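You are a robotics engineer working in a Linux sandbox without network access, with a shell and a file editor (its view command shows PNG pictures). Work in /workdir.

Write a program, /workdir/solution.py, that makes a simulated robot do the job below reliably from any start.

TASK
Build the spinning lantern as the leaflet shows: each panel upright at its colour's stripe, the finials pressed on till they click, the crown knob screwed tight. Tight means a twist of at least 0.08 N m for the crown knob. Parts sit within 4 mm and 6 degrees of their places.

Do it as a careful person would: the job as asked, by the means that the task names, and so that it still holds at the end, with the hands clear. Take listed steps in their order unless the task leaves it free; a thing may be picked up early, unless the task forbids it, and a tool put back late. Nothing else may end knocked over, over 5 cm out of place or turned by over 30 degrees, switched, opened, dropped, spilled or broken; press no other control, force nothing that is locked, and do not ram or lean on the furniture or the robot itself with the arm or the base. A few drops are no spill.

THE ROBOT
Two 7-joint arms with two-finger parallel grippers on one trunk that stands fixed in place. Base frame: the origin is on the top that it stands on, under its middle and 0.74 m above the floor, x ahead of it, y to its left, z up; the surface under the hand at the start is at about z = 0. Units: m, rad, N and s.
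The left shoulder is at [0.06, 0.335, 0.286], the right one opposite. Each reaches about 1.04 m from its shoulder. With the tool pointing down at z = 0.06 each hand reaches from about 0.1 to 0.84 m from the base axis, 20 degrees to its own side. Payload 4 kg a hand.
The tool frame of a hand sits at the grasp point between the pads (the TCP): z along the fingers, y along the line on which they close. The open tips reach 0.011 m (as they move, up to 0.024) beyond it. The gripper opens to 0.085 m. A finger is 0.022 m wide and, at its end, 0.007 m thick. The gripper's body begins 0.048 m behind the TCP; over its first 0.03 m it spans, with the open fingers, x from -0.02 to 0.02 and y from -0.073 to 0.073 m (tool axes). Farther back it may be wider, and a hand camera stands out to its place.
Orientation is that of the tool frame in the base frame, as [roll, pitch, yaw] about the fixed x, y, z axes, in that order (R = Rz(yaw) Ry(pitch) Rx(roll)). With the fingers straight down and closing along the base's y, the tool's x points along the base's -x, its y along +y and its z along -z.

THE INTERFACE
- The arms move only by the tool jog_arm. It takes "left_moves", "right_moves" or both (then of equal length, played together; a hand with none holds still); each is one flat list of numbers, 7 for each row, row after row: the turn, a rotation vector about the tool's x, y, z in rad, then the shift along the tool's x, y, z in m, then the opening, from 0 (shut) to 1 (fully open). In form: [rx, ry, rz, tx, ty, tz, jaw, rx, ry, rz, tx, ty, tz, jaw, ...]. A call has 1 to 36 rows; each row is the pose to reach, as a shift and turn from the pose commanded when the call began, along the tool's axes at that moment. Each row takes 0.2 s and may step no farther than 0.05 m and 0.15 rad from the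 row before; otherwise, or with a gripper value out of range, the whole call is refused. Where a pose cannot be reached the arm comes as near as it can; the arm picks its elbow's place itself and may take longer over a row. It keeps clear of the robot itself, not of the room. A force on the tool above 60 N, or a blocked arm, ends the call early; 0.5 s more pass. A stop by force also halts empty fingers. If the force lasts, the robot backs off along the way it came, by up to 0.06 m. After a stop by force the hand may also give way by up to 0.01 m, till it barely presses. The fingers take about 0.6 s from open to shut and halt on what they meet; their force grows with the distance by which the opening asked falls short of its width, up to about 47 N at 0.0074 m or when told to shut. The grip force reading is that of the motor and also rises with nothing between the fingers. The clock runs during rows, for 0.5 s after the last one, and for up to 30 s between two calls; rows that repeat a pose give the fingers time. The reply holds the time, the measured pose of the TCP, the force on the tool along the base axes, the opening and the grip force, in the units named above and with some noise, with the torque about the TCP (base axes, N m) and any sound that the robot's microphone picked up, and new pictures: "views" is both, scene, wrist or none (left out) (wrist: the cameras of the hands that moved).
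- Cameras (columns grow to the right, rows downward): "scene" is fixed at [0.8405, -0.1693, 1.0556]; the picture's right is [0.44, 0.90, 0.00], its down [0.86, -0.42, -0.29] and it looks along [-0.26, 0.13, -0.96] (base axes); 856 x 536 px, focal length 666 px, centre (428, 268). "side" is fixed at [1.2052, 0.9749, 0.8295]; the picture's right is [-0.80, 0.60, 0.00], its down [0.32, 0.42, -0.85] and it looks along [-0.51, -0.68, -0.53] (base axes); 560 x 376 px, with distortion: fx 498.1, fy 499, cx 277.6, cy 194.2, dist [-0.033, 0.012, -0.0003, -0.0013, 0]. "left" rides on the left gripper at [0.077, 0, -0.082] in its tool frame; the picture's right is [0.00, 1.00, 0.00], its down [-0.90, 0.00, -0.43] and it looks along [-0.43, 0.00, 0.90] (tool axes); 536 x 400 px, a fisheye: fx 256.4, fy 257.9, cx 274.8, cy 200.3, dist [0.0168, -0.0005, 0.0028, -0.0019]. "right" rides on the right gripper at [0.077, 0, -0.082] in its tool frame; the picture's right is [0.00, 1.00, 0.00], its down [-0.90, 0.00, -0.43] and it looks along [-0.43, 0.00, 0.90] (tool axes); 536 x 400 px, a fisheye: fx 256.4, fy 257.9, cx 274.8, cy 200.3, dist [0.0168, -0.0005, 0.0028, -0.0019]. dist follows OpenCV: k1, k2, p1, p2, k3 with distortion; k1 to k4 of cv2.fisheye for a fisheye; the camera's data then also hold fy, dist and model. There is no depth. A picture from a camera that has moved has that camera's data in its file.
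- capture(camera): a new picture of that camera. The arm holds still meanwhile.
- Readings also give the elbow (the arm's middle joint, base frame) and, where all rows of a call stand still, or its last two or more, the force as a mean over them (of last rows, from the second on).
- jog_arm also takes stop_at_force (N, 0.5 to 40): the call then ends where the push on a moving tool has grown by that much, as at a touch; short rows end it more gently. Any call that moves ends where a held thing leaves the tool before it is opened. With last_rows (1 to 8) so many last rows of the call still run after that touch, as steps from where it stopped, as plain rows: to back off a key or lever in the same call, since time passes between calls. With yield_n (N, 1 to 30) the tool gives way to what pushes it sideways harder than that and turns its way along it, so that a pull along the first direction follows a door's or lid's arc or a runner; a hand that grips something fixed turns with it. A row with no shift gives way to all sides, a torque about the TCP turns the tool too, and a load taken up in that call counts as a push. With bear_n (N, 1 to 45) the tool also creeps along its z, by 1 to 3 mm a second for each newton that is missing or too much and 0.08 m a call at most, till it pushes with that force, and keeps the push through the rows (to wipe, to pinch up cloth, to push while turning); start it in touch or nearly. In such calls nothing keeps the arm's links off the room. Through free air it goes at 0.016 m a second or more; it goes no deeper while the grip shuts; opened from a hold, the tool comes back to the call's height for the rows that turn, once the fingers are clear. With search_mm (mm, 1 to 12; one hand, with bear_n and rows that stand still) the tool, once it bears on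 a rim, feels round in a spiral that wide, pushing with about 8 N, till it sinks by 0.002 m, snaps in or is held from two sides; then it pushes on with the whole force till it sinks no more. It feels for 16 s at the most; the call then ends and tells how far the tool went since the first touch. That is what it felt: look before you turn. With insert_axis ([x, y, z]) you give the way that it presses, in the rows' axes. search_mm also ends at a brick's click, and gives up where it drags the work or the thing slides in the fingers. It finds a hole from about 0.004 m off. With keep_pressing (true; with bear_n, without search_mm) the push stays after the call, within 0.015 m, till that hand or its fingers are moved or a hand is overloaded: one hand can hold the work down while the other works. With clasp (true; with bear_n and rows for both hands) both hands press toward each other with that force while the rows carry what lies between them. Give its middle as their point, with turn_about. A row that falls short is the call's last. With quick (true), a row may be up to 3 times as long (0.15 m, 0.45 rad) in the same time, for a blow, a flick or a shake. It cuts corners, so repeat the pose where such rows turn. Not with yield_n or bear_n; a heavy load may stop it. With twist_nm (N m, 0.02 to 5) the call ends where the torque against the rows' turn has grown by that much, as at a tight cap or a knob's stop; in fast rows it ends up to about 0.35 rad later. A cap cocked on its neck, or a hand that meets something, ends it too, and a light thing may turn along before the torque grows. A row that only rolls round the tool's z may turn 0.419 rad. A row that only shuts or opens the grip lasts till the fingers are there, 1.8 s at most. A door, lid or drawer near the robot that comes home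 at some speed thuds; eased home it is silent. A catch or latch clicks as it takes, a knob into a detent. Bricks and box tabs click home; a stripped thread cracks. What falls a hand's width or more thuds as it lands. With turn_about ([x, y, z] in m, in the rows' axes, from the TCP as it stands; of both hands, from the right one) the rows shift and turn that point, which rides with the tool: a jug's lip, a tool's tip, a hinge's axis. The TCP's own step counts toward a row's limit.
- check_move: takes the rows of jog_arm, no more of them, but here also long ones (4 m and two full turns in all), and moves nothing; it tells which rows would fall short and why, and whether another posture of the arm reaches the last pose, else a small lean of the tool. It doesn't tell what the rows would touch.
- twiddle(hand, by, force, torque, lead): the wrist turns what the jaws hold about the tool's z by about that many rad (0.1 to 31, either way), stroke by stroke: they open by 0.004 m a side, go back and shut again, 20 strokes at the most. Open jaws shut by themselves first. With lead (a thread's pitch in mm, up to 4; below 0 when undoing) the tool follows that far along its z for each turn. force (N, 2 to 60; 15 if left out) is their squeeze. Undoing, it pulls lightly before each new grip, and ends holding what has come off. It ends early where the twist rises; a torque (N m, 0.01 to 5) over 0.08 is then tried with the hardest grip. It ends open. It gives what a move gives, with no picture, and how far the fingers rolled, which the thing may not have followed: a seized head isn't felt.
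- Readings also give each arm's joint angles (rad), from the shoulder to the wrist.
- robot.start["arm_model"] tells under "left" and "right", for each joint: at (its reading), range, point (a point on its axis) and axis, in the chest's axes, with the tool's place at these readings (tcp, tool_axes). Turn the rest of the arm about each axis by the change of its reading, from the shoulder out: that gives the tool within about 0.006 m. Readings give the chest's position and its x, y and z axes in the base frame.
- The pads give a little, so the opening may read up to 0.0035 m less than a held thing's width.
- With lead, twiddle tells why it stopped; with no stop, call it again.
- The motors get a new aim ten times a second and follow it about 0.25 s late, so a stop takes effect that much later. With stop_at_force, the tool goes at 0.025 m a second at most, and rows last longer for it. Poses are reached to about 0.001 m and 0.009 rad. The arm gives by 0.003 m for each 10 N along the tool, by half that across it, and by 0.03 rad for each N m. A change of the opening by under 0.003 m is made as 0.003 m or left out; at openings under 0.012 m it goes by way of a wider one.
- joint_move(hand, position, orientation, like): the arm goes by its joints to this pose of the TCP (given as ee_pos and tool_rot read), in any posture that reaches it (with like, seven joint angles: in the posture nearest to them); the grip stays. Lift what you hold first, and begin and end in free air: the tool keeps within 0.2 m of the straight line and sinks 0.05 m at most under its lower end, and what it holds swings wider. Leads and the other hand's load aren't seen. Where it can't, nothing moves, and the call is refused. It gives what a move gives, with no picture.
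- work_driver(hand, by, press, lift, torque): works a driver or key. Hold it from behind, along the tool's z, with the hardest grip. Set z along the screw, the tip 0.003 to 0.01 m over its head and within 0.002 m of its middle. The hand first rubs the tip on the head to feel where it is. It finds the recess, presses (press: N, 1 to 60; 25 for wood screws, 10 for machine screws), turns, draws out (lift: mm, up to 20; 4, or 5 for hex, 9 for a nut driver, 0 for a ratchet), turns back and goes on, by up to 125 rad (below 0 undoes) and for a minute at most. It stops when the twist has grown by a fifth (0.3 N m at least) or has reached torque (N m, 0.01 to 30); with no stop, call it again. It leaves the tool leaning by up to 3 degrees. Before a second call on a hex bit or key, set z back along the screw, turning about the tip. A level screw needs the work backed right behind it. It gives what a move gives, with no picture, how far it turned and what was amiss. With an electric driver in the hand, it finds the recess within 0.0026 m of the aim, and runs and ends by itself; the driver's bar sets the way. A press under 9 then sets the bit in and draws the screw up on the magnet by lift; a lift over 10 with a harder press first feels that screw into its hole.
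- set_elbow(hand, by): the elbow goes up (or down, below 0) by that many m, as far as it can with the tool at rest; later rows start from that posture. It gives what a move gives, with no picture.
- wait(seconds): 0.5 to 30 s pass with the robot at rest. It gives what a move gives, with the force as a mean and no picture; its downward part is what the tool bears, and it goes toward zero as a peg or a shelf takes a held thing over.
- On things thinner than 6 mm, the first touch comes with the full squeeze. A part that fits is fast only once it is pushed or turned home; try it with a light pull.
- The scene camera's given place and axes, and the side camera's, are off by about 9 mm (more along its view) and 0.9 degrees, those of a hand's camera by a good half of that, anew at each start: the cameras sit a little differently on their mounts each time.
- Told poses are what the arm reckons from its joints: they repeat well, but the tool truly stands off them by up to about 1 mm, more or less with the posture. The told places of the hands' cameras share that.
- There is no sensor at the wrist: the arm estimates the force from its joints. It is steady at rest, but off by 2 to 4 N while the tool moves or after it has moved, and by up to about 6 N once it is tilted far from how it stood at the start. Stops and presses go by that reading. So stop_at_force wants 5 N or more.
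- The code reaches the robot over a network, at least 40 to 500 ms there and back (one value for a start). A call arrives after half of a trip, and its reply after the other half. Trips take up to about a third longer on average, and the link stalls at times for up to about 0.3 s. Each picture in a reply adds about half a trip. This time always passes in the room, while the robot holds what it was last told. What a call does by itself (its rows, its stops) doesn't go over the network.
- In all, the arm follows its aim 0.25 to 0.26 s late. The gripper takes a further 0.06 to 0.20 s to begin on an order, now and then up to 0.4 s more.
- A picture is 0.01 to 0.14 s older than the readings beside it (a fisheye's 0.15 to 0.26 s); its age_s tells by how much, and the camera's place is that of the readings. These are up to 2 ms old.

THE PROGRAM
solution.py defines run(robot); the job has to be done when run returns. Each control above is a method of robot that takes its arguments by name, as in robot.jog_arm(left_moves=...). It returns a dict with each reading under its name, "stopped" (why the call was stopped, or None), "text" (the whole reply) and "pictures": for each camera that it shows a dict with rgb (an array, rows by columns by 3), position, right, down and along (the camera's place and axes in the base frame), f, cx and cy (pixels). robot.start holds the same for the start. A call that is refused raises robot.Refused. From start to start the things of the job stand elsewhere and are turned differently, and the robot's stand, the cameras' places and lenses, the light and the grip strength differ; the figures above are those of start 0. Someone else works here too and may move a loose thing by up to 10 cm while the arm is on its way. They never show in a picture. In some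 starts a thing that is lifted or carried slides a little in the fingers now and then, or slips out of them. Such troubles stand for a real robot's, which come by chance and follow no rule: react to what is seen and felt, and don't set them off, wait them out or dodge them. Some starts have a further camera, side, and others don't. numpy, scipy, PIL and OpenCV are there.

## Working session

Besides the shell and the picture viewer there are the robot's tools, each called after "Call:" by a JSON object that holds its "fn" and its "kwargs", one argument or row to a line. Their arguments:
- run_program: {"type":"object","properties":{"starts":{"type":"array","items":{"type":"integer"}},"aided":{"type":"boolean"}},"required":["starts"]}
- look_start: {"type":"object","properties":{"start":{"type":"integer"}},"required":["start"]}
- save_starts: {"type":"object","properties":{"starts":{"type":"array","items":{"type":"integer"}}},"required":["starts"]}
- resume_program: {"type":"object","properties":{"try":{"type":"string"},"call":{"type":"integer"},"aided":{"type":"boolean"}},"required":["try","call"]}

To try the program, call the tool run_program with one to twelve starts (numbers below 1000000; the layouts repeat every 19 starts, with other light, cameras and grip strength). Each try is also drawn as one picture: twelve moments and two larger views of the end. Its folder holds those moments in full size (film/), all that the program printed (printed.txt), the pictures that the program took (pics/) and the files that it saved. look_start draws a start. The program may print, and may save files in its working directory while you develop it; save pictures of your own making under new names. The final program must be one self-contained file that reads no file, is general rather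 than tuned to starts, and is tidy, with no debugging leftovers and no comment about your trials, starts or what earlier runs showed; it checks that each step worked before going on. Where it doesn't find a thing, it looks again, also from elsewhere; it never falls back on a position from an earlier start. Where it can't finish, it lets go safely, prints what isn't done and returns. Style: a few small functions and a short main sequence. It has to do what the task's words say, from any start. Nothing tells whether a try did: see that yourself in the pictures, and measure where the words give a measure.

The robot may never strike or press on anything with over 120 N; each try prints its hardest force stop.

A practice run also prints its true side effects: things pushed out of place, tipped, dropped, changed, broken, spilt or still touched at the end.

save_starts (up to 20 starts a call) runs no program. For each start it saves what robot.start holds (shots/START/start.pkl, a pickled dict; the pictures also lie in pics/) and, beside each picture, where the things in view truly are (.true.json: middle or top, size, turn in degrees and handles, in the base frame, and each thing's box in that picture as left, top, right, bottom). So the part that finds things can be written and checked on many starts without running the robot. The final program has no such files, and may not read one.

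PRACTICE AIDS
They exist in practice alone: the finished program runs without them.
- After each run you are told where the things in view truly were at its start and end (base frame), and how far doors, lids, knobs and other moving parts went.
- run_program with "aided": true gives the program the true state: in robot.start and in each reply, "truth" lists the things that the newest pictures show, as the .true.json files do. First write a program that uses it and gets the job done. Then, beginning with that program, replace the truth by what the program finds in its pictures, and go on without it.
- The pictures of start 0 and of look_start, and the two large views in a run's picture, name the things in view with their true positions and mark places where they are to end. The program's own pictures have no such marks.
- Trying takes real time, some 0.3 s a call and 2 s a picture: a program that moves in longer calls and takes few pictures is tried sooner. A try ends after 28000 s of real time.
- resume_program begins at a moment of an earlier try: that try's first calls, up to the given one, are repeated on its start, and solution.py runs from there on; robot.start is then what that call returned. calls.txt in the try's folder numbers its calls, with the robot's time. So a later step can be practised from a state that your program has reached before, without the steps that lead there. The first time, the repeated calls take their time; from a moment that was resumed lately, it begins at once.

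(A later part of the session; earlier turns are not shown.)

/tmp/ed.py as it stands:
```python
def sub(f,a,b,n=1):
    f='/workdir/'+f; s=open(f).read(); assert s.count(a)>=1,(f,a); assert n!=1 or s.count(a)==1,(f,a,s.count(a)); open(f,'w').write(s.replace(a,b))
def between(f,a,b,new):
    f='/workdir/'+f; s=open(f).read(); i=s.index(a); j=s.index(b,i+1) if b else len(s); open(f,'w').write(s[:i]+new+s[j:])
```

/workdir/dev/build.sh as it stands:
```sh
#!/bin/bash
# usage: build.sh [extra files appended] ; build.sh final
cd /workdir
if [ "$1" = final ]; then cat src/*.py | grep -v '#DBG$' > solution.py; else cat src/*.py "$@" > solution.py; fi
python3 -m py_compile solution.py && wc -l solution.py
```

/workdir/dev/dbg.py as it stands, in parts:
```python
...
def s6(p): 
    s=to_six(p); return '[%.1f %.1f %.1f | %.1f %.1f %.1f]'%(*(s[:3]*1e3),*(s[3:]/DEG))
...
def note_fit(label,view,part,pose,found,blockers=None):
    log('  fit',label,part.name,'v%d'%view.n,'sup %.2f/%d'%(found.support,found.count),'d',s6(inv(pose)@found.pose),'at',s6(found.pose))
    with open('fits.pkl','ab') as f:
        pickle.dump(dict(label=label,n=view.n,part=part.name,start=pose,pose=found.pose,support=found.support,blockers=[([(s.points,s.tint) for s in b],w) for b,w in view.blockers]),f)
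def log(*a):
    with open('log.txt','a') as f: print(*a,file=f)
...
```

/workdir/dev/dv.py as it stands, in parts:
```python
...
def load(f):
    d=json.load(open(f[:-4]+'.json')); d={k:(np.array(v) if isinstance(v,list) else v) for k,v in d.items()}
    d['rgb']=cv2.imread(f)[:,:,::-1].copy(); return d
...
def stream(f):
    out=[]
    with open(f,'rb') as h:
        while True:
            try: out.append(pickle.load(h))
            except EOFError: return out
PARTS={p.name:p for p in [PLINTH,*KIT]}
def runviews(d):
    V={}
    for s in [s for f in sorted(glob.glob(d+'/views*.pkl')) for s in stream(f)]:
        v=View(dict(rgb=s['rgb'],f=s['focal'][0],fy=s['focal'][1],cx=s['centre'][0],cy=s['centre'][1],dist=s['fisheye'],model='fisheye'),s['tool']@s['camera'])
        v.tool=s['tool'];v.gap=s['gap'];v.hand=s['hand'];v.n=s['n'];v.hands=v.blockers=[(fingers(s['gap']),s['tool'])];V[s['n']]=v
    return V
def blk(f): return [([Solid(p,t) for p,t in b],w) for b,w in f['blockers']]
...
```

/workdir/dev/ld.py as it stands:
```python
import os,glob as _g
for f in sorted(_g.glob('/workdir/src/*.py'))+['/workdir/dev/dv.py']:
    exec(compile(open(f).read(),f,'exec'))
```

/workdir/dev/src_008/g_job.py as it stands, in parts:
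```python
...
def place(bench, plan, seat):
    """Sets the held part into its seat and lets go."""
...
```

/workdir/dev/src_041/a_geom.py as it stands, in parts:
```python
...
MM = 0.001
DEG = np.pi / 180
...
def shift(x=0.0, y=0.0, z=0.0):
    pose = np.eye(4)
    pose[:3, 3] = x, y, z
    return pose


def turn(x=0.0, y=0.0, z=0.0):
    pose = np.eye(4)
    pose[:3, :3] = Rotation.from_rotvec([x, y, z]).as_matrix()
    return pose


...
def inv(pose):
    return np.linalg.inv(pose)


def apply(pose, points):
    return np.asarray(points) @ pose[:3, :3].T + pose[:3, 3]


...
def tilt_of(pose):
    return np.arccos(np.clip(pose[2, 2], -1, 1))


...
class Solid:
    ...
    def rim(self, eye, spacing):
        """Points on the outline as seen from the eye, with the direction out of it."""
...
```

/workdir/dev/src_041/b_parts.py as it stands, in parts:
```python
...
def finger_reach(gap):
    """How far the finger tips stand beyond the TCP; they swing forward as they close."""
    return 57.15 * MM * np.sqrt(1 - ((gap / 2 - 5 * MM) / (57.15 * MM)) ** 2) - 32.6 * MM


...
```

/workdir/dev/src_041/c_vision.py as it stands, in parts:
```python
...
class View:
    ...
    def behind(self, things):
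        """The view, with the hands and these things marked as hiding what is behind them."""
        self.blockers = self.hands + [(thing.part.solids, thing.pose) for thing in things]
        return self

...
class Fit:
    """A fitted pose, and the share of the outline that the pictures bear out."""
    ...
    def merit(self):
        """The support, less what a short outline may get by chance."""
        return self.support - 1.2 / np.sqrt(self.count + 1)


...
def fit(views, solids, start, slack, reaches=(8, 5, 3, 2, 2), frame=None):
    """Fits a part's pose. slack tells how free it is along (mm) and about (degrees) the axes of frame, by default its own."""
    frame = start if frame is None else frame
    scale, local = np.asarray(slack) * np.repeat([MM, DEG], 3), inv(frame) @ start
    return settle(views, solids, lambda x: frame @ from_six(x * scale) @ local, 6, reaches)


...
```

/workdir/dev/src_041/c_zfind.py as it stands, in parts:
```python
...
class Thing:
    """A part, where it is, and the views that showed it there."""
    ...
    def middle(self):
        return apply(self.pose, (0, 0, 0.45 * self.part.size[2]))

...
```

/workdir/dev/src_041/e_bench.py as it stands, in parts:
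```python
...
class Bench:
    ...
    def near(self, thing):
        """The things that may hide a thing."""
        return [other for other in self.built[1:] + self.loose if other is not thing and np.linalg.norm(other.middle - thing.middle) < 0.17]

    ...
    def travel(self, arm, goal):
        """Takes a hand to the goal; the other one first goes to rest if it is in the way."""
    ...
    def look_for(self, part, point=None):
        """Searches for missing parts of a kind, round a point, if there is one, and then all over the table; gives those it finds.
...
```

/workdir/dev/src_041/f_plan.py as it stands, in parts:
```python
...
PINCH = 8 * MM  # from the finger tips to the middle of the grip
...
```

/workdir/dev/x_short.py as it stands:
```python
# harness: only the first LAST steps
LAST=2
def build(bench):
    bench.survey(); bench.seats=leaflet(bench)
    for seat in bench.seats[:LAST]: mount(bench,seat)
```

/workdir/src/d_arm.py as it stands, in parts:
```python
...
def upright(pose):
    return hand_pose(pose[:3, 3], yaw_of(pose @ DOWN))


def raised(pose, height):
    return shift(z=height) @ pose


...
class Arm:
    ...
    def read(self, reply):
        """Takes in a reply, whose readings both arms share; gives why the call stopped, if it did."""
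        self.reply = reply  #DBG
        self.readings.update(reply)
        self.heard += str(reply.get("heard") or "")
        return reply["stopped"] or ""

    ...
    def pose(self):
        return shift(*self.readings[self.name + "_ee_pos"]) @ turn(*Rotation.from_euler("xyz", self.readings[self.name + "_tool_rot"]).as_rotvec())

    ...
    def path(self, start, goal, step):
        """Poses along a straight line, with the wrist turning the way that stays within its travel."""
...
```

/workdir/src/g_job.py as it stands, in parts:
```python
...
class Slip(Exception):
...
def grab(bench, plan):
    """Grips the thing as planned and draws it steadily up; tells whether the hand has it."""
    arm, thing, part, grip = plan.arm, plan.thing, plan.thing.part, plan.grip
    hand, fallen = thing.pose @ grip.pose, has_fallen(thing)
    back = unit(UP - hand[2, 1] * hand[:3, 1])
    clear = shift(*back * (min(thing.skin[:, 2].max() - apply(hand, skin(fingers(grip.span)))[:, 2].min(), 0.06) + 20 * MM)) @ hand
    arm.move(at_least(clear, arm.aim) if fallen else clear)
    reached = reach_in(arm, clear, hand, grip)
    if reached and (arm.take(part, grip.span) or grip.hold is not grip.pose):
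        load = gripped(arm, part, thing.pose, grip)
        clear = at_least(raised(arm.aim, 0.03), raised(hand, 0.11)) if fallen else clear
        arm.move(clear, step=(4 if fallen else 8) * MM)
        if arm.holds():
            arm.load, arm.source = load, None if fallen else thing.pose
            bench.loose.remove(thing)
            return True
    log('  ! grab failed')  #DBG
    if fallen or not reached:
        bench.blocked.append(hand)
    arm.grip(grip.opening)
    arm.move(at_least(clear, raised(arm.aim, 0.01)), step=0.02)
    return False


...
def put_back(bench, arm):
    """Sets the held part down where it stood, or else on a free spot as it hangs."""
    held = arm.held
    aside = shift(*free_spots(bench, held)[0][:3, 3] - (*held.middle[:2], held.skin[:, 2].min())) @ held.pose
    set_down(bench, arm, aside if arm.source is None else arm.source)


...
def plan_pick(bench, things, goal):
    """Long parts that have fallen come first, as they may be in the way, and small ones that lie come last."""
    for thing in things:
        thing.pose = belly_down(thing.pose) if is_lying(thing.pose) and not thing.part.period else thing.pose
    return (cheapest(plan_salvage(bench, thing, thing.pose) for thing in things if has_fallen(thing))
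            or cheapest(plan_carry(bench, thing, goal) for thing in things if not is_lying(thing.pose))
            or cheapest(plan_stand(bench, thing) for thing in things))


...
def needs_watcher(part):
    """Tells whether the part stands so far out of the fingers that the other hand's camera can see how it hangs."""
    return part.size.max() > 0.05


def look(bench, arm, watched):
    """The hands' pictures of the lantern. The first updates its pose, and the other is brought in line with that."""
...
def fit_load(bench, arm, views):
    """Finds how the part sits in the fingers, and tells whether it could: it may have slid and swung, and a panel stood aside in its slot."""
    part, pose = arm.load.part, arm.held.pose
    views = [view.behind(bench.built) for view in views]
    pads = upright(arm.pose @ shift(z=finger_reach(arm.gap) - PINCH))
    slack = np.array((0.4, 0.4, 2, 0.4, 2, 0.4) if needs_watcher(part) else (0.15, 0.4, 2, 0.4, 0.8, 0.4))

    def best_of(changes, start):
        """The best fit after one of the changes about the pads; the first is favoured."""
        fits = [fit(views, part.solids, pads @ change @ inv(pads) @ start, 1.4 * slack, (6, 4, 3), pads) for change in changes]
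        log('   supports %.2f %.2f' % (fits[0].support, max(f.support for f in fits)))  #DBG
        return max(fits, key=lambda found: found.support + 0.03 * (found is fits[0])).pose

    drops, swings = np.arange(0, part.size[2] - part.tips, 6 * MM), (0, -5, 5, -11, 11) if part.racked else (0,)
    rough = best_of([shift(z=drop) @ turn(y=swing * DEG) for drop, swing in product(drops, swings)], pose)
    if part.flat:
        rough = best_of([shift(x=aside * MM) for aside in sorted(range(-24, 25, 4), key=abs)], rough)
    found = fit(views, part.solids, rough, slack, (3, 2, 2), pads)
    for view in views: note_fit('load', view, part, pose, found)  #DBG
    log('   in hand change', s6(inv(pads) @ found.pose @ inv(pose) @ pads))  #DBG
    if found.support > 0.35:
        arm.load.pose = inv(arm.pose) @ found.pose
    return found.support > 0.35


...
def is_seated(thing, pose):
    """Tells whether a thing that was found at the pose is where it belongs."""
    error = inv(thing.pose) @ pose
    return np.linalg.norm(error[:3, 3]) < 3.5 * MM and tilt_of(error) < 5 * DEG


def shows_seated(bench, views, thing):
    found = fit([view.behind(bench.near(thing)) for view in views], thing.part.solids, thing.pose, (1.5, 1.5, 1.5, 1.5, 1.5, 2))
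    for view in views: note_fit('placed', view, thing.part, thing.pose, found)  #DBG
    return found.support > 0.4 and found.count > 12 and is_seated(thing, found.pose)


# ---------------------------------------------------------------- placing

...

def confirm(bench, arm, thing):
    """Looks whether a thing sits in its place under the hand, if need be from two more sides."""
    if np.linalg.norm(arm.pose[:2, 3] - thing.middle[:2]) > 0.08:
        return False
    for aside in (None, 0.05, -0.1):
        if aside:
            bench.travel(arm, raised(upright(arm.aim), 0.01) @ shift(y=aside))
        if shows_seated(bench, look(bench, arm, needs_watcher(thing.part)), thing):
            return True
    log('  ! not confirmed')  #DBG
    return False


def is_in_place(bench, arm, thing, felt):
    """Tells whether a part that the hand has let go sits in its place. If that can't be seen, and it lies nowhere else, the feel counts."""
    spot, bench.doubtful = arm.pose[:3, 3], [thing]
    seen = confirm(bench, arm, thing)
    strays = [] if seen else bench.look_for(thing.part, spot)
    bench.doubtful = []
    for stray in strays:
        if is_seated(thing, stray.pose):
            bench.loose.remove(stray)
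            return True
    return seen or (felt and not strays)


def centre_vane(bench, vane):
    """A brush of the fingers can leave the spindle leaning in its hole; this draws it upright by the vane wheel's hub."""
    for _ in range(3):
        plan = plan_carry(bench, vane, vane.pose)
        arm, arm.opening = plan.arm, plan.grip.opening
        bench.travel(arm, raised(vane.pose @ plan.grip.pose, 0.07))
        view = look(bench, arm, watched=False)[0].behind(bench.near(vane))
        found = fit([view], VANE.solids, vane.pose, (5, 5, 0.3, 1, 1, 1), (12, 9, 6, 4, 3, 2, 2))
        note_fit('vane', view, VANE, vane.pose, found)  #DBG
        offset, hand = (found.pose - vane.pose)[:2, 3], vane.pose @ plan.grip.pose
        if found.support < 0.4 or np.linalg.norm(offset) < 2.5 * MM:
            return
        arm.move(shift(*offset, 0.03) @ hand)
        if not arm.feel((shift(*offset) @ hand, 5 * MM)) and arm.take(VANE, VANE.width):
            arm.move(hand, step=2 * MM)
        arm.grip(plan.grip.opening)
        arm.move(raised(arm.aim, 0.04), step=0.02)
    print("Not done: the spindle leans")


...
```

```bash
cd /workdir; cat dev/dbg.py | head -60; grep -n "def refit" -A14 src/c_zfind.py; grep -n "def look_for" -A32 src/e_bench.py
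```

```text
import pickle
def A(*a): return np.array(a,float)
def s6(p): 
    s=to_six(p); return '[%.1f %.1f %.1f | %.1f %.1f %.1f]'%(*(s[:3]*1e3),*(s[3:]/DEG))
np.set_printoptions(precision=4,suppress=True,linewidth=200)
NV=[0]
def keep(H,view):
    NV[0]+=1; view.n=NV[0]
    log('  view',NV[0],H.name)
    with open('views%d.pkl'%(NV[0]//50),'ab') as f:
        pickle.dump(dict(n=NV[0],rgb=view.rgb.astype(np.uint8),focal=view.focal,centre=view.centre,fisheye=view.fisheye,tool=view.tool,camera=H.camera,gap=H.gap,hand=H.name),f)
def note_fit(label,view,part,pose,found,blockers=None):
    log('  fit',label,part.name,'v%d'%view.n,'sup %.2f/%d'%(found.support,found.count),'d',s6(inv(pose)@found.pose),'at',s6(found.pose))
    with open('fits.pkl','ab') as f:
        pickle.dump(dict(label=label,n=view.n,part=part.name,start=pose,pose=found.pose,support=found.support,blockers=[([(s.points,s.tint) for s in b],w) for b,w in view.blockers]),f)
def log(*a):
    with open('log.txt','a') as f: print(*a,file=f)
def st(H,label='',full=False):
    new={k:v for k,v in H.reply.items() if not k.startswith(('left','right','chest')) and k not in('stopped','text','time','pictures','truth','stops so far') and v}
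    q=H.reply[H.name+'_joint angles']; why=H.reply['stopped'] or ''
    if 'as much as was asked' in why: why='TOUCH '+why[11:17]
    log('   ',H.name[0],'#%d'%CALLS[0],label,'t',H.reply['time'],'p',H.pose[:3,3],'err',s6(inv(H.aim)@H.pose),'gap',H.gap,H.reply[H.name+'_gripper_force'],'F',np.array(H.reply[H.name+'_ft_force']),'q6 %.1f q7 %.1f ey %.2f'%(q[5],q[6],H.reply[H.name+'_elbow'][1]),'sw %.2f tw %.1f'%(H.swivel,H.posture(H.pose)[3]),why[:200],new or '')
    if full: log('      TEXT',' | '.join(l for l in H.reply['text'].split('\n') if not l.startswith(('left_','right_','chest','time')))[:700], H.reply[H.name+'_moment'])
CALLS=[0]
class Counted:
    def __init__(s,r): s.r=r; s.start=r.start; s.Refused=r.Refused
    def __getattr__(s,n):
        f=getattr(s.r,n)
        def g(**k):
            CALLS[0]+=1; return f(**k)
        return g
import io,base64,zlib,traceback,time
ALLP={p.name:p for p in [PLINTH,*KIT]}
def flat(bench):
    T={id(t):i for i,t in enumerate(bench.loose+bench.built)}
    return dict(calls=CALLS[0],nv=NV[0],things=[(t.part.name,t.pose) for t in bench.loose+bench.built],nloose=len(bench.loose),ground=bench.ground.astype(np.float16),board=bench.board,racks={p.name:z for p,z in bench.racks.items()},
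        arms=[dict(camera=a.camera,aim=a.aim,opening=a.opening,bound=a.bound) for a in bench.arms],seats=[(s.pose,T.get(id(s.thing))) for s in bench.seats])
def save_state(bench,seat):
    i=bench.seats.index(seat); log('STEP',i,seat.part.name,'call',CALLS[0],'cpu %.0f'%time.process_time(),'wall %.0f'%(time.time()-T0))
    open('state%02d.pkz'%i,'wb').write(zlib.compress(pickle.dumps(flat(bench))))
def restore(bench,d):
    CALLS[0]=d['calls']; NV[0]=d['nv']; T=[Thing(ALLP[n],p) for n,p in d['things']]
    bench.loose,bench.built=T[:d['nloose']],T[d['nloose']:]; bench.plinth=bench.built[0]; bench.ground=d['ground'].astype(np.float32); bench.board=d.get('board'); bench.racks={ALLP[n]:z for n,z in d['racks'].items()} if 'racks' in d else {p:around(bench.board[:2,3]+(0,0 if p.flat else .495),A(.16,.04)) for p in KIT if p.racked and bench.board is not None}
    for a,e in zip(bench.arms,d['arms']): a.__dict__.update(e)
    bench.seats=leaflet(bench)
    for s in bench.seats:
        for p,i in d['seats']:
            if i is not None and T[i].part is s.part and np.linalg.norm((p-s.pose)[:3,3])<.005: s.thing=T[i]
RESUME=None
def build(bench):
    if bench.plinth is None:
        bench.survey(); bench.seats=leaflet(bench)
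    for seat in bench.seats:
        if seat.thing is not None: continue
        if seat.part is ROOF: centre_vane(bench, next(thing for thing in bench.built if thing.part is VANE))
        mount(bench, seat)
T0=time.time()
def run(robot):
114:def refit(views, part, pose, reaches=(8, 5, 3, 2, 2), rise=4, twist=20):
115-    """Fits a part that rests on something, in the nearest views that show it."""
116-    middle = Thing(part, pose).middle
117-    views = sorted((view for view in views if view.shows(view.project(middle))), key=lambda view: np.linalg.norm(view.pose[:3, 3] - middle))
118-    if is_tumbled(part, pose):
119-        return fit(views[:4], part.fallen, pose, (4, 4, rise, rise, rise, 5), reaches, shift(*middle))
120-    lean = 0.5 if is_lying(pose) else part.lean
121-    return fit(views[:4], part.solids + part.cover, pose, (6, 6, 0.05 if part.racked else rise, lean, lean, twist), reaches, shift(*middle))
122-
123-
124-def fit_at(views, part, place):
125-    """The best fit at a rough place; the small round parts may have toppled."""
126-    starts = [place]
127-    if part in (FINIAL, KNOB):
128-        starts += [place @ shift(z=part.width / 2) @ turn(z=way * DEG) @ turn(y=np.pi / 2) @ shift(z=-part.slices[0]) for way in range(0, 360, 45)]
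263:    def look_for(self, part, point=None):
264-        """Searches for missing parts of a kind, round a point, if there is one, and then all over the table; gives those it finds.
265-
266-        A part that has left its rack has most likely tumbled; for the others that is thought of last."""
267-        stations = [(arm, survey_poses(arm), half_table(arm)) for arm in self.arms_for(part)]
268-        if point is not None:
269-            spots = [np.r_[point[:2] + step, 0.21].clip((0.47, self.arms[0].bound + 0.05, 0), (0.66, 0.5, 1))
270-                     for step in ((-0.06, -0.05), (-0.06, 0.05), (0.02, 0))]
271-            arm = self.arms[int(point[1] > self.plinth.pose[1, 3])]
272-            stations.insert(0, (arm, [hand_pose(spot, np.pi) for spot in spots], around(point, 0.17).clip(*TABLE)))
273-        untried = []
274-        for arm, poses, zone in stations:
275-            views = self.look_from(arm, poses)
276-            self.review(views)
277-            untried.append((views, zone))
278-            things = self.note(search, part, views, self.racks.get(part, zone))
279-            if not things and part in self.racks:
280-                things = self.note(search_tumbled, part, *untried.pop())
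281-            if things:
282-                return things
283-        return next(filter(None, (self.note(search_tumbled, part, *looks) for looks in untried if self.racks)), [])
```

```bash
cd /workdir; cat > /tmp/q5.py <<'EOF'
exec(open('/workdir/dev/ld.py').read())
import glob,pickle
out=[]
for d in sorted(sum([glob.glob('/workdir/runs/%s_start*'%b) for b in sys.argv[2:]],[])):
    if not os.path.exists(d+'/fits.pkl'): continue
    V=runviews(d); F=stream(d+'/fits.pkl')
    for f in F:
        part=PARTS[f['part']]
        if f['label']!='placed' or needs_watcher(part): continue
        v=V[f['n']]; v.blockers=blk(f); pose=f['start']
        res=[]
        for way in range(0,360,45):
            st=pose@shift(z=4*MM)@turn(z=way*DEG)@turn(y=14*DEG)
            b=fit([v],part.solids,st,(1.5,1.5,1.5,3,3,2))
            e=inv(pose)@b.pose
            res.append((b.support,b.count,e[:3,3]*1e3,tilt_of(e)/DEG))
        out.append((d.split('/')[-1],f['n'],part.name,f['support'],res))
pickle.dump(out,open(sys.argv[1],'wb'))
EOF
(time python3 /tmp/q5.py /tmp/q5a.pkl 043 040 029 > /tmp/q5a.out 2>&1) 2>&1 | grep real & (python3 /tmp/q5.py /tmp/q5b.pkl 033 026 > /tmp/q5b.out 2>&1); wait; cat /tmp/q5a.out /tmp/q5b.out
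python3 - <<'EOF'
import pickle,numpy as np
R=pickle.load(open('/tmp/q5a.pkl','rb'))+pickle.load(open('/tmp/q5b.pkl','rb'))
for name in ('tea light','finial','crown knob'):
    S=[r for r in R if r[2]==name]
    if not S: continue
    g=np.array([max(x[0] for x in r[4])-r[3] for r in S])
    print(name,len(S),'sup',np.percentile([r[3] for r in S],(0,2,5,20,50)).round(2),'gain',np.percentile(g,(50,80,90,95,99,100)).round(2))
for r in R:
    b=max(r[4],key=lambda x:x[0])
    if b[0]>r[3]+0.0: print(r[:3],'%.2f -> %.2f'%(r[3],b[0]),b[1],b[2].round(1),round(b[3],1))
EOF
```

```text
real	0m41.546s
tea light 100 sup [0.6  0.6  0.62 0.68 0.79] gain [-0.09 -0.03 -0.01  0.01  0.05  0.29]
finial 175 sup [0.6  0.64 0.68 0.82 0.9 ] gain [-0.09 -0.04 -0.01  0.01  0.07  0.11]
crown knob 3 sup [0.36 0.36 0.36 0.37 0.39] gain [0.12 0.13 0.13 0.13 0.13 0.13]
('029_start80', 21, 'tea light') 0.68 -> 0.70 78 [0.7 0.6 3.7] 16.2
('029_start80', 100, 'finial') 0.72 -> 0.73 33 [ 0.5 -0.3  4.5] 12.6
('029_start82', 92, 'finial') 0.73 -> 0.73 35 [ 0.1 -0.7  4.4] 12.5
('029_start86', 88, 'finial') 0.62 -> 0.64 38 [0.3 1.8 2.9] 12.6
('029_start90', 24, 'tea light') 0.68 -> 0.70 74 [-0.4 -0.4  4.3] 13.2
('029_start91', 21, 'tea light') 0.69 -> 0.70 73 [0.6 0.8 4.2] 14.5
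('029_start91', 118, 'crown knob') 0.39 -> 0.51 68 [-0.7  0.4  3.3] 15.2
('029_start91', 119, 'crown knob') 0.36 -> 0.42 57 [-1.1  0.2  3.4] 15.2
('029_start91', 120, 'crown knob') 0.41 -> 0.54 54 [-0.9 -0.9  3.2] 15.8
('040_start110', 97, 'finial') 0.75 -> 0.75 38 [-2.5  1.7  2.3] 12.1
('040_start112', 25, 'tea light') 0.68 -> 0.73 72 [-0.8  0.8  4. ] 15.8
('040_start112', 92, 'finial') 0.80 -> 0.82 38 [ 0.1 -0.5  4.2] 12.0
('040_start113', 95, 'finial') 0.65 -> 0.74 27 [-0.6 -0.5  3.6] 14.3
('040_start115', 89, 'finial') 0.60 -> 0.71 41 [ 0.3 -0.2  4.1] 12.8
('043_start127', 58, 'tea light') 0.60 -> 0.90 75 [-5.1  0.1  3.7] 14.7
('026_start74', 21, 'tea light') 0.74 -> 0.75 74 [-1.1 -0.2  3.6] 12.8
('026_start74', 88, 'finial') 0.80 -> 0.80 38 [-0.6  0.2  4.5] 11.8
('026_start74', 103, 'finial') 0.63 -> 0.70 41 [-1.5 -2.4  2.5] 12.8
('026_start96', 24, 'tea light') 0.63 -> 0.63 83 [0.6 0.1 3.5] 14.0
('026_start96', 101, 'finial') 0.65 -> 0.72 32 [0.1 0.5 3.8] 12.6
('033_start103', 95, 'finial') 0.82 -> 0.84 40 [1.1 1.9 2.3] 12.5
('033_start104', 88, 'finial') 0.66 -> 0.73 32 [0.4 0.1 3.8] 14.1
('033_start94', 91, 'finial') 0.75 -> 0.76 34 [ 0.2 -0.5  4.2] 12.6
('033_start94', 94, 'finial') 0.62 -> 0.64 26 [-0.8 -0.   3.6] 14.6
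```

```bash
cd /workdir; grep -n "^def turn" -A3 src/a_geom.py; grep -n "^def raised" -A3 src/a_geom.py; cat > /tmp/e1.py <<'EOF'
exec(open('/tmp/ed.py').read())
f='src/g_job.py'
between(f,'    def best_of(changes, start):','    found = fit(views, part.solids, rough, slack','''    def best_of(changes, start):
        """The best fit after one of the changes about the pads, each of which comes with the support that it has to gain."""
        fits = [(fit(views, part.solids, pads @ change @ inv(pads) @ start, 1.4 * slack, (6, 4, 3), pads), gain) for change, gain in changes]
        log('   supports %.2f %.2f' % (fits[0][0].support, max(f.support for f, _ in fits)))  #DBG
        return max(fits, key=lambda option: option[0].support - option[1])[0].pose

    drops = np.arange(0, part.size[2] - part.tips, 6 * MM)
    swings, doubt = ((0, -5, 5, -11, 11), 0.03) if part.racked else ((0, -7, 7, -14, 14, -21, 21), 0.2)
    rough = best_of([(shift(z=drop) @ turn(y=swing * DEG), doubt if swing else 0.03 * bool(drop)) for drop, swing in product(drops, swings)], pose)
    if part.flat:
        rough = best_of([(shift(x=aside * MM), 0.03 * bool(aside)) for aside in sorted(range(-24, 25, 4), key=abs)], rough)
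''')
between(f,'def shows_seated(','# ---------------------------------------------------------------- placing','''def seen_at_seat(bench, views, thing):
    """The pose in which the views show a thing at its seat, if they do: seated, or clearly cocked on the seat's rim."""
    views, solids = [view.behind(bench.near(thing)) for view in views], thing.part.solids
    found = fit(views, solids, thing.pose, (1.5, 1.5, 1.5, 1.5, 1.5, 2))
    for view in views: note_fit('placed', view, thing.part, thing.pose, found)  #DBG
    tilts = [apply(turn(z=way * DEG), (14 * DEG, 0, 0)) for way in range(0, 360, 45)]
    cocked = max((fit(views, solids, raised(thing.pose, 4 * MM) @ turn(*tilt), (1.5, 1.5, 1.5, 3, 3, 2)) for tilt in tilts), key=Fit.merit)
    if cocked.merit() > max(0.6, found.merit() + 0.18):
        log('  ! cocked', s6(inv(thing.pose) @ cocked.pose), cocked.support)  #DBG
        return cocked.pose
    return found.pose if found.support > 0.4 and found.count > 12 and is_seated(thing, found.pose) else None


''')
between(f,'def confirm(','def centre_vane','''def confirm(bench, arm, thing):
    """Looks how a thing sits at its seat under the hand, if need be from two more sides; gives what it finds, as a loose thing."""
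    if np.linalg.norm(arm.pose[:2, 3] - thing.middle[:2]) > 0.08:
        return []
    for aside in (None, 0.05, -0.1):
        if aside:
            bench.travel(arm, raised(upright(arm.aim), 0.01) @ shift(y=aside))
        pose = seen_at_seat(bench, look(bench, arm, needs_watcher(thing.part)), thing)
        if pose is not None:
            bench.loose.append(Thing(thing.part, pose))
            return bench.loose[-1:]
    log('  ! not confirmed')  #DBG
    return []


def is_in_place(bench, arm, thing, felt):
    """Tells whether a part that the hand has let go sits in its place. If that can't be seen, and it lies nowhere else, the feel counts."""
    spot, bench.doubtful = arm.pose[:3, 3], [thing]
    sighted = confirm(bench, arm, thing) or bench.look_for(thing.part, spot)
    bench.doubtful = []
    for other in sighted:
        if is_seated(thing, other.pose):
            bench.loose.remove(other)
            return True
    return felt and not sighted


''')
sub(f,'''    """Long parts that have fallen come first, as they may be in the way, and small ones that lie come last."""
''','''    """A part that blocks the seat comes first, then long ones that have fallen, as they may be in the way; small ones that lie come last."""
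    things = [thing for thing in things if np.linalg.norm((thing.pose - goal)[:3, 3]) < 0.02] or things
''')
sub(f,"arm.load, arm.source = load, None if fallen else thing.pose","arm.load, arm.source = load, thing.pose if tilt_of(thing.pose) < 5 * DEG and not fallen else None")
sub(f,'"""Sets the held part down where it stood, or else on a free spot as it hangs."""','"""Sets the held part down where it stood upright, or else on a free spot as it hangs."""')
EOF
python3 /tmp/e1.py; grep -n "class Thing" -A26 src/*.py | cut -c1-170; grep -n "source" src/*.py | cut -c1-190; grep -n "def is_tumbled" -A6 src/*.py
```

```text
33:def turn(x=0.0, y=0.0, z=0.0):
34-    pose = np.eye(4)
35-    pose[:3, :3] = Rotation.from_rotvec([x, y, z]).as_matrix()
36-    return pose
src/c_zfind.py:11:class Thing:
src/c_zfind.py-12-    """A part, where it is, and the views that showed it there."""
src/c_zfind.py-13-
src/c_zfind.py-14-    def __init__(self, part, pose, views=()):
src/c_zfind.py-15-        self.part, self.pose, self.views = part, pose, list(views)
src/c_zfind.py-16-
src/c_zfind.py-17-    @property
src/c_zfind.py-18-    def middle(self):
src/c_zfind.py-19-        return apply(self.pose, (0, 0, 0.45 * self.part.size[2]))
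src/c_zfind.py-20-
src/c_zfind.py-21-    @property
src/c_zfind.py-22-    def skin(self):
src/c_zfind.py-23-        return apply(self.pose, self.part.skin)
src/c_zfind.py-24-
src/c_zfind.py-25-    def covers(self, point):
src/c_zfind.py-26-        return self.part.bulk.distance(apply(inv(self.pose), point)) < 5 * MM
src/c_zfind.py-27-
src/c_zfind.py-28-    def contains(self, point):
src/c_zfind.py-29-        return any(solid.distance(apply(inv(self.pose), point)) < 0 for solid in self.part.solids)
src/c_zfind.py-30-
src/c_zfind.py-31-
src/c_zfind.py-32-def around(point, radius):
src/c_zfind.py-33-    return np.asarray(point[:2]) + np.array([[-1], [1]]) * radius
src/c_zfind.py-34-
src/c_zfind.py-35-
src/c_zfind.py-36-def likeness(view, tint):
src/c_zfind.py-37-    """How like the tint each pixel looks."""
src/d_arm.py:39:    span is how much of it lies between the fingers, and source where it stood."""
src/d_arm.py:47:        self.load, self.span, self.source = None, 0, None
src/g_job.py:65:            arm.load, arm.source = load, thing.pose if tilt_of(thing.pose) < 5 * DEG and not fallen else None
src/g_job.py:104:    set_down(bench, arm, aside if arm.source is None else arm.source)
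src/g_job.py:192:        taker.load, taker.source, giver.load = gripped(taker, held.part, held.pose, plan.grip), None, None
src/c_zfind.py:107:def is_tumbled(part, pose):
src/c_zfind.py-108-    """Tells whether a part is neither in its rack nor, if it has none, nearly level on the table or a board."""
src/c_zfind.py-109-    if part.racked:
src/c_zfind.py-110-        return tilt_of(pose) > 8 * DEG or abs(pose[2, 3] - part.level) > 3 * MM
src/c_zfind.py-111-    return apply(pose, part.bulk.points)[:, 2].min() > 14 * MM or 25 * DEG < tilt_of(pose) < 80 * DEG
src/c_zfind.py-112-
src/c_zfind.py-113-
```

```bash
cd /workdir; cat > /tmp/q6.py <<'EOF'
exec(open('/workdir/dev/ld.py').read())
import glob,pickle,collections
G=collections.defaultdict(list)
for d in sorted(sum([glob.glob('/workdir/runs/%s_start*'%b) for b in sys.argv[1:]],[])):
    if not os.path.exists(d+'/fits.pkl'): continue
    V=runviews(d); F=stream(d+'/fits.pkl'); groups=[]
    for f in F:
        if groups and groups[-1][0]['label']==f['label'] and np.allclose(groups[-1][0]['pose'],f['pose']): groups[-1].append(f)
        else: groups.append([f])
    for g in groups:
        f=g[0]; part=PARTS[f['part']]; pose=f['start']; views=[]
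        for h in g:
            v=V[h['n']]; v.blockers=blk(h); views.append(v)
        if f['label']=='placed':
            found=fit(views,part.solids,pose,(1.5,1.5,1.5,1.5,1.5,2))
            tilts = [apply(turn(z=way * DEG), (14 * DEG, 0, 0)) for way in range(0, 360, 45)]
            c=max((fit(views,part.solids,raised(pose,4*MM)@turn(*t),(1.5,1.5,1.5,3,3,2)) for t in tilts),key=Fit.merit)
            G['placed',part.name[-5:]].append(c.merit()-max(0.6,found.merit()+0.18))
        if f['label']=='load' and needs_watcher(part) and not part.racked:
            v=views[0]; pads=upright(v.tool@shift(z=finger_reach(v.gap)-PINCH)); slack=np.array((0.4,0.4,2,0.4,2,0.4))
            s={sw:max(fit(views,part.solids,pads@shift(z=dr)@turn(y=sw*DEG)@inv(pads)@pose,1.4*slack,(6,4,3),pads).support for dr in (0,6*MM)) for sw in (0,-7,7,-14,14)}
            G['load',part.name].append(max(x for k,x in s.items() if k)-s[0]-0.2)
for k,v in G.items(): print(k,len(v),np.sort(v)[-3:].round(2))
EOF
dev/build.sh dev/dbg.py dev/x_short.py; (nohup python3 /tmp/q6.py 040 043 033 > /tmp/q6.out 2>&1 &)
```

```text
1947 solution.py
```

Call:
{"fn": "run_program", "kwargs": {
  "starts": [127,84,72]
}}

```text
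start 127: the program ran to its end; ended at 232 s after 122 calls; force stops 0; side effects: none; picture: runs/044_start127/film.png
truly, at the start (base frame, m): lantern plinth middle [0.568, 0.111, 0.013], turned 165.0 degrees; battery tea light middle [0.704, -0.277, 0.016], turned -13.0 degrees; battery tea light middle [0.705, -0.21, 0.016], turned 71.0 degrees; lantern spindle middle [0.565, 0.27, 0.068], turned 90.0 degrees; picture drum middle [0.632, -0.064, 0.028], turned 90.0 degrees; vane wheel middle [0.487, -0.09, 0.018], turned 90.0 degrees; grooved post middle [0.669, 0.27, 0.082], turned 90.0 degrees; grooved post middle [0.617, 0.27, 0.082], turned 90.0 degrees; grooved post middle [0.513, 0.27, 0.082], turned 90.0 degrees; grooved post middle [0.461, 0.27, 0.082], turned 90.0 degrees; red lantern panel middle [0.65, -0.225, 0.061], turned 90.0 degrees; yellow lantern panel middle [0.592, -0.225, 0.061], turned 90.0 degrees; green lantern panel middle [0.534, -0.225, 0.061], turned 90.0 degrees; blue lantern panel middle [0.476, -0.225, 0.061], turned 90.0 degrees; roof frame middle [0.456, 0.472, 0.023], turned -159.0 degrees; corner finial middle [0.67, 0.33, 0.019], turned 90.0 degrees
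truly, at the end (base frame, m): lantern plinth middle [0.568, 0.111, 0.013], turned 165.0 degrees; battery tea light middle [0.541, 0.118, 0.029], turned -2.0 degrees; battery tea light middle [0.594, 0.103, 0.029], turned 5.0 degrees; lantern spindle middle [0.565, 0.27, 0.068], turned 90.0 degrees; picture drum middle [0.562, -0.11, 0.028], turned 98.0 degrees; vane wheel middle [0.487, -0.09, 0.018], turned 90.0 degrees; grooved post middle [0.669, 0.27, 0.082], turned 90.0 degrees; grooved post middle [0.617, 0.27, 0.082], turned 90.0 degrees; grooved post middle [0.513, 0.27, 0.082], turned 90.0 degrees; grooved post middle [0.461, 0.27, 0.082], turned 90.0 degrees; red lantern panel middle [0.65, -0.225, 0.061], turned 90.0 degrees; yellow lantern panel middle [0.592, -0.225, 0.061], turned 90.0 degrees; green lantern panel middle [0.534, -0.225, 0.061], turned 90.0 degrees; blue lantern panel middle [0.476, -0.225, 0.061], turned 90.0 degrees; roof frame middle [0.456, 0.472, 0.023], turned -159.0 degrees; corner finial middle [0.67, 0.33, 0.019], turned 90.0 degrees

start 84: the program ran to its end; ended at 220 s after 100 calls; force stops 0; side effects: none; picture: runs/044_start84/film.png
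truly, at the start (base frame, m): lantern plinth middle [0.513, 0.113, 0.013], turned -86.0 degrees; battery tea light middle [0.678, -0.061, 0.019], turned -95.0 degrees; battery tea light middle [0.69, -0.174, 0.019], turned -96.0 degrees; lantern spindle middle [0.565, 0.27, 0.068], turned 90.0 degrees; picture drum middle [0.644, 0.002, 0.02], turned 96.0 degrees; vane wheel middle [0.523, -0.085, 0.018], turned 88.0 degrees; grooved post middle [0.669, 0.27, 0.082], turned 90.0 degrees; grooved post middle [0.617, 0.27, 0.082], turned 90.0 degrees; grooved post middle [0.513, 0.27, 0.082], turned 90.0 degrees; grooved post middle [0.461, 0.27, 0.082], turned 90.0 degrees; red lantern panel middle [0.65, -0.225, 0.061], turned 90.0 degrees; yellow lantern panel middle [0.592, -0.225, 0.061], turned 90.0 degrees; green lantern panel middle [0.534, -0.225, 0.061], turned 90.0 degrees; blue lantern panel middle [0.476, -0.225, 0.061], turned 90.0 degrees; roof frame middle [0.488, 0.456, 0.023], turned 19.0 degrees; corner finial middle [0.652, 0.332, 0.016], turned 1.0 degrees
truly, at the end (base frame, m): lantern plinth middle [0.513, 0.113, 0.013], turned -86.0 degrees; battery tea light middle [0.515, 0.085, 0.029], turned -101.0 degrees; battery tea light middle [0.512, 0.14, 0.029], turned 83.0 degrees; lantern spindle middle [0.565, 0.27, 0.068], turned 90.0 degrees; picture drum middle [0.644, 0.002, 0.02], turned 96.0 degrees; vane wheel middle [0.523, -0.085, 0.018], turned 88.0 degrees; grooved post middle [0.669, 0.27, 0.082], turned 90.0 degrees; grooved post middle [0.617, 0.27, 0.082], turned 90.0 degrees; grooved post middle [0.513, 0.27, 0.082], turned 90.0 degrees; grooved post middle [0.461, 0.27, 0.082], turned 90.0 degrees; red lantern panel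 middle [0.65, -0.225, 0.061], turned 90.0 degrees; yellow lantern panel middle [0.592, -0.225, 0.061], turned 90.0 degrees; green lantern panel middle [0.534, -0.225, 0.061], turned 90.0 degrees; blue lantern panel middle [0.476, -0.225, 0.061], turned 90.0 degrees; roof frame middle [0.488, 0.456, 0.023], turned 19.0 degrees; corner finial middle [0.652, 0.332, 0.016], turned 1.0 degrees

start 72: the program ran to its end; ended at 185 s after 92 calls; force stops 0; side effects: none; picture: runs/044_start72/film.png
truly, at the start (base frame, m): lantern plinth middle [0.57, 0.019, 0.013], turned 165.0 degrees; battery tea light middle [0.695, -0.384, 0.015], turned 20.0 degrees; battery tea light middle [0.67, -0.186, 0.019], turned 22.0 degrees; lantern spindle middle [0.552, 0.168, 0.068], turned 88.0 degrees; picture drum middle [0.594, -0.136, 0.028], turned -138.0 degrees; vane wheel middle [0.495, -0.141, 0.018], turned 162.0 degrees; grooved post middle [0.656, 0.164, 0.082], turned 88.0 degrees; grooved post middle [0.604, 0.166, 0.082], turned 88.0 degrees; grooved post middle [0.5, 0.169, 0.082], turned 88.0 degrees; grooved post middle [0.448, 0.171, 0.082], turned 88.0 degrees; red lantern panel middle [0.642, -0.325, 0.061], turned 87.0 degrees; yellow lantern panel middle [0.584, -0.322, 0.061], turned 87.0 degrees; green lantern panel middle [0.526, -0.319, 0.061], turned 87.0 degrees; blue lantern panel middle [0.468, -0.316, 0.061], turned 87.0 degrees; roof frame middle [0.51, 0.364, 0.023], turned 70.0 degrees; corner finial middle [0.659, 0.224, 0.019], turned 88.0 degrees
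truly, at the end (base frame, m): lantern plinth middle [0.57, 0.019, 0.013], turned 165.0 degrees; battery tea light middle [0.598, 0.012, 0.029], turned -2.0 degrees; battery tea light middle [0.544, 0.026, 0.029], turned 38.0 degrees; lantern spindle middle [0.552, 0.168, 0.068], turned 88.0 degrees; picture drum middle [0.594, -0.136, 0.028], turned -138.0 degrees; vane wheel middle [0.495, -0.141, 0.018], turned 162.0 degrees; grooved post middle [0.656, 0.164, 0.082], turned 88.0 degrees; grooved post middle [0.604, 0.166, 0.082], turned 88.0 degrees; grooved post middle [0.5, 0.169, 0.082], turned 88.0 degrees; grooved post middle [0.448, 0.171, 0.082], turned 88.0 degrees; red lantern panel middle [0.642, -0.325, 0.061], turned 87.0 degrees; yellow lantern panel middle [0.584, -0.322, 0.061], turned 87.0 degrees; green lantern panel middle [0.526, -0.319, 0.061], turned 87.0 degrees; blue lantern panel middle [0.468, -0.316, 0.061], turned 87.0 degrees; roof frame middle [0.51, 0.364, 0.023], turned 70.0 degrees; corner finial middle [0.659, 0.224, 0.019], turned 88.0 degrees
```

```bash
cd /workdir; for k in 127 84 72; do echo == $k; cut -c1-150 runs/044_start$k/log.txt | grep -v '^    [lr] #' | grep -v 'fit lantern\|offsets\|^  view\|^found\|^calib'; done; cat /tmp/q6.out
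```

```text
== 127
STEP 0 tea light call 83 cpu 32 wall 176
PICK tea light right cost 2.37 grip [-4.6 -2.7 36.0 | -166.5 -44.6 -29.4] open 42 own 0.6 hold [-4.6 -2.7 36.0 | -166.5 -44.6 -29.4] at [700.6 -277.5 
  fit sight tea light v23 sup 0.91/73 d [-1.2 -0.1 -0.5 | 0.2 1.3 -0.5] at [699.3 -277.4 6.1 | -2.0 25.1 -9.5]
  fit both tea light v23 sup 0.89/180 d [-1.0 -0.2 0.1 | 0.2 1.2 -0.4] at [699.8 -277.5 6.6 | -2.0 24.9 -9.3]
   supports 0.87 0.87
  fit load tea light v24 sup 0.87/79 d [-0.2 0.2 -1.2 | -0.1 0.1 0.0] at [511.2 101.5 53.9 | -0.3 -0.0 -0.1]
   in hand change [-0.0 -0.3 1.2 | -0.0 -0.2 -0.0]
   height -0.9 lateral [0.7656 0.5987]
  fit placed tea light v25 sup 0.91/74 d [-0.0 -0.4 -1.2 | 0.8 -1.1 -0.0] at [540.6 117.9 17.4 | 1.7 1.0 165.0]
STEP 1 tea light call 96 cpu 33 wall 233
PICK tea light right cost 3.36 grip [-5.5 -5.5 36.0 | -58.0 140.0 15.5] open 42 own 1.0 hold [-5.5 -5.5 36.0 | -58.0 140.0 15.5] at [700.6 -209.9 6.1 
  fit sight tea light v26 sup 0.89/85 d [-1.4 -1.9 -0.2 | -3.1 4.0 -1.5] at [699.3 -211.9 6.4 | -2.2 27.9 3.7]
  fit both tea light v26 sup 0.79/185 d [-1.0 -1.5 -0.6 | -3.0 4.0 -1.7] at [699.5 -211.5 5.9 | -2.2 27.9 3.5]
   supports 0.61 0.61
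  fit load tea light v27 sup 0.62/86 d [0.2 0.1 -0.6 | 0.1 -0.6 0.0] at [628.5 93.6 58.7 | -0.3 -0.7 -60.0]
   in hand change [-0.0 0.0 0.6 | 0.3 -0.5 -0.0]
   height 0.4 lateral [ 0.4644 -0.1876]
  fit placed tea light v28 sup 0.59/92 d [-0.0 0.6 -0.7 | 0.0 -0.2 -0.1] at [593.6 102.7 17.4 | 0.3 -0.0 165.1]
END wall 310
== 84
STEP 0 tea light call 66 cpu 31 wall 166
PICK tea light right cost 0.41 grip [-1.4 -2.4 35.2 | -151.1 -87.3 -13.2] open 42 own 0.1 hold [-1.4 -2.4 35.2 | -151.1 -87.3 -13.2] at [677.5 -59.7 8
  fit sight tea light v19 sup 0.95/70 d [0.2 -1.4 -0.0 | -2.3 0.6 -0.8] at [677.4 -61.2 8.2 | -1.3 0.4 -11.0]
  fit both tea light v19 sup 0.88/174 d [0.1 -1.4 0.0 | -2.4 0.5 -3.2] at [677.4 -61.1 8.2 | -1.4 0.4 -13.4]
   supports 0.87 0.88
  fit load tea light v20 sup 0.88/76 d [-0.1 -0.4 -1.2 | -0.8 0.5 -0.0] at [491.7 57.0 55.2 | -0.9 0.8 -11.3]
   in hand change [-0.1 0.1 1.2 | 0.1 -0.9 0.0]
   height -0.5 lateral [0.4379 0.6322]
  fit placed tea light v21 sup 0.77/72 d [-0.1 -0.0 -0.9 | -0.3 -0.6 0.0] at [514.3 84.7 17.2 | -0.7 -0.3 -86.3]
STEP 1 tea light call 79 cpu 32 wall 220
PICK tea light left cost 5.63 grip [0.0 10.1 35.2 | 104.1 104.1 -37.9] open 42 own 1.8 hold [0.0 10.1 35.2 | 104.1 104.1 -37.9] at [689.3 -173.6 8.1 |
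  fit sight tea light v22 sup 0.93/71 d [0.4 -3.3 -0.1 | 2.0 -0.3 2.6] at [689.9 -176.8 8.0 | 1.7 0.0 7.5]
  fit both tea light v22 sup 0.66/186 d [0.4 -3.7 0.4 | -8.3 -0.3 0.7] at [690.0 -177.3 8.5 | -8.6 -0.5 5.6]
   supports 0.89 0.89
  fit load tea light v23 sup 0.87/77 d [0.0 -0.1 0.7 | -0.3 0.2 0.0] at [508.4 175.7 56.9 | 0.3 0.2 -176.4]
   in hand change [-0.0 0.1 -0.7 | 0.2 -0.3 -0.0]
   height -0.1 lateral [0.2049 0.7979]
  fit placed tea light v24 sup 0.60/85 d [-0.0 0.6 -0.6 | -0.0 -0.2 0.1] at [512.2 140.3 17.8 | -0.2 -0.1 -86.4]
END wall 292
== 72
STEP 0 tea light call 64 cpu 34 wall 151
PICK tea light right cost 0.09 grip [0.0 0.0 33.7 | 178.5 23.5 -0.0] open 42 own 0.0 hold [0.0 0.0 33.7 | 178.5 23.5 -0.0] at [669.4 -184.2 8.1 | 0.2 
  fit sight tea light v19 sup 0.93/78 d [-0.6 -0.5 -0.1 | -0.4 0.9 0.3] at [668.7 -184.7 8.0 | -0.2 1.2 -0.6]
  fit both tea light v19 sup 0.95/207 d [-0.2 -0.3 0.3 | -0.5 0.5 -4.2] at [669.1 -184.5 8.4 | -0.3 0.8 -5.1]
   supports 0.73 0.78
  fit load tea light v20 sup 0.76/82 d [-0.9 -0.1 -0.7 | -0.4 1.6 -0.0] at [512.1 7.8 55.9 | -0.6 1.8 15.3]
   in hand change [-0.4 -0.1 0.7 | 0.1 -1.7 0.0]
   height -0.8 lateral [0.9166 0.4382]
  fit placed tea light v21 sup 0.69/79 d [-0.3 -0.3 -1.1 | 0.4 0.3 0.0] at [542.2 27.1 17.2 | -0.3 0.6 165.6]
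STEP 1 tea light call 77 cpu 36 wall 203
PICK tea light right cost 1.66 grip [-5.2 -1.4 36.0 | -173.3 -22.8 -30.5] open 42 own 0.6 hold [-5.2 -1.4 36.0 | -173.3 -22.8 -30.5] at [692.0 -382.0 
  fit sight tea light v22 sup 0.79/72 d [-0.7 -0.1 -0.3 | -0.2 0.9 -1.5] at [691.2 -382.2 5.2 | 1.1 21.4 4.5]
  fit both tea light v22 sup 0.87/191 d [-0.7 -0.4 -0.1 | -1.0 1.2 -1.0] at [691.3 -382.5 5.4 | 0.5 21.7 5.2]
   supports 0.78 0.79
  fit load tea light v23 sup 0.80/79 d [-0.1 0.3 -0.4 | 0.1 0.1 -0.0] at [560.9 12.7 80.2 | 0.0 0.2 -14.3]
   in hand change [-0.0 -0.2 0.4 | 0.1 -0.1 0.0]
   height -0.3 lateral [0.7165 0.286 ]
  fit placed tea light v24 sup 0.88/70 d [-0.1 -0.2 -0.9 | 0.2 -1.3 0.1] at [596.2 13.0 17.1 | 1.8 0.0 165.8]
END wall 251
```

```bash
cd /workdir; cat dev/resume.sh; sed -n '60,100p' dev/dbg.py; cut -c1-130 runs/043_start127/log.txt | grep -n -A12 'view 28 \|view 57 ' | cut -c1-150; cat /tmp/q6.out
```

```text
#!/bin/bash
# usage: resume.sh run_dir step [extra]  -> builds solution.py that resumes there, prints the call number
cd /workdir; f=$(printf "%s/state%02d.pkz" $1 $2); echo "RESUME='$(base64 -w0 $f)'" > /tmp/res.py; dev/build.sh dev/dbg.py /tmp/res.py $3; grep "^STEP $2 " $1/log.txt
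def run(robot):
    bench=Bench(Counted(robot))
    if RESUME: restore(bench,pickle.loads(zlib.decompress(base64.b64decode(RESUME))))
    for job in (build,clear_hands):
        try: job(bench)
        except Trouble as t: print('Not done:',t); log('TROUBLE',t)
        except Exception:
            log(traceback.format_exc()); print(traceback.format_exc()[-400:])
    log('END wall %.0f'%(time.time()-T0))
163:  view 28 right
164-  fit lantern plinth v28 sup 0.84/408 d [0.1 -0.0 -0.1 | 0.0 -0.0 -0.0] at [567.4 110.5 -0.4 | -0.0 0.0 165.0]
165-   supports 0.56 0.56
166-  fit load tea light v28 sup 0.55/87 d [-0.1 0.4 0.4 | 0.4 -0.4 -0.0] at [629.1 95.1 56.3 | 0.4 -0.6 -59.7]
167-   in hand change [0.0 0.3 -0.4 | 0.0 -0.6 0.0]
168-   offsets []
169-    r #122 play7  t 222.1 p [0.5871 0.1052 0.0786] err [-0.1 0.3 -0.3 | -0.0 -0.3 -0.3] gap 0.0294 11.1 F [ 1.4 -0.1  1.1] q6 0.8 
170-    r #123 play15 {'stop_at_force': 8} t 225.2 p [0.586  0.1056 0.059 ] err [1.2 0.4 -0.5 | -0.0 -0.2 -0.3] gap 0.0294 10.7 F [0.6
171-   height 4.7 lateral [-1.119   0.7517]
172-    r #124 play4  t 226.6 p [0.587  0.105  0.0777] err [0.4 0.1 0.4 | -0.0 -0.3 -0.3] gap 0.0294 11.2 F [ 2.6 -0.7 -0.9] q6 0.8 q7
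173-    r #125 play7  t 228.6 p [0.6212 0.0953 0.0923] err [-0.2 -0.4 0.5 | -0.0 0.2 0.4] gap 0.0294 11.1 F [-0.3 -0.2 -0.4] q6 0.9 q7
174-  view 29 right
175-  fit lantern plinth v29 sup 0.84/412 d [0.1 -0.1 0.4 | -0.0 -0.0 0.0] at [567.3 110.7 0.0 | -0.0 0.0 165.1]
--
512:  view 57 right
513-  fit lantern plinth v57 sup 0.97/311 d [-0.3 1.2 0.6 | -0.0 0.0 -0.0] at [566.7 107.3 0.3 | 0.0 0.0 164.0]
514-   supports 0.43 0.49
515-  fit load tea light v57 sup 0.50/74 d [-0.2 0.1 -5.8 | -0.0 0.2 0.0] at [558.3 101.3 75.5 | -0.2 0.2 -30.9]
516-   in hand change [-0.1 -0.2 5.8 | 0.1 -0.2 -0.0]
517-   offsets []
518-    r #299 play8  t 545.5 p [0.5854 0.0993 0.0842] err [-0.6 0.2 -0.1 | 0.1 0.2 -0.1] gap 0.0291 11.3 F [ 0.5 -0.5  1. ] q6 0.6 q7
519-    r #300 play14 {'stop_at_force': 8} t 549.0 p [0.585  0.1    0.0599] err [-0.8 -0.5 -0.6 | 0.0 0.2 -0.1] gap 0.0291 11.5 F [0.9
520-   height -0.5 lateral [-0.9427  0.5111]
521-    r #301 play1  t 550.0 p [0.5856 0.0992 0.0599] err [-0.2 0.3 -0.2 | 0.0 0.2 -0.1] gap 0.0416 0.1 F [0.8 0.3 0.5] q6 0.5 q7 -1.
522-    r #302 play6  t 551.8 p [0.5854 0.0993 0.1029] err [-0.4 0.2 -0.4 | 0.0 0.2 -0.1] gap 0.0416 0.0 F [ 0.9 -1.1 -1.3] q6 0.6 q7 
523-  view 58 right
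524-  fit lantern plinth v58 sup 0.90/288 d [-0.1 -0.3 -0.1 | 0.0 -0.0 0.1] at [566.9 107.5 0.1 | 0.0 0.0 164.0]
```

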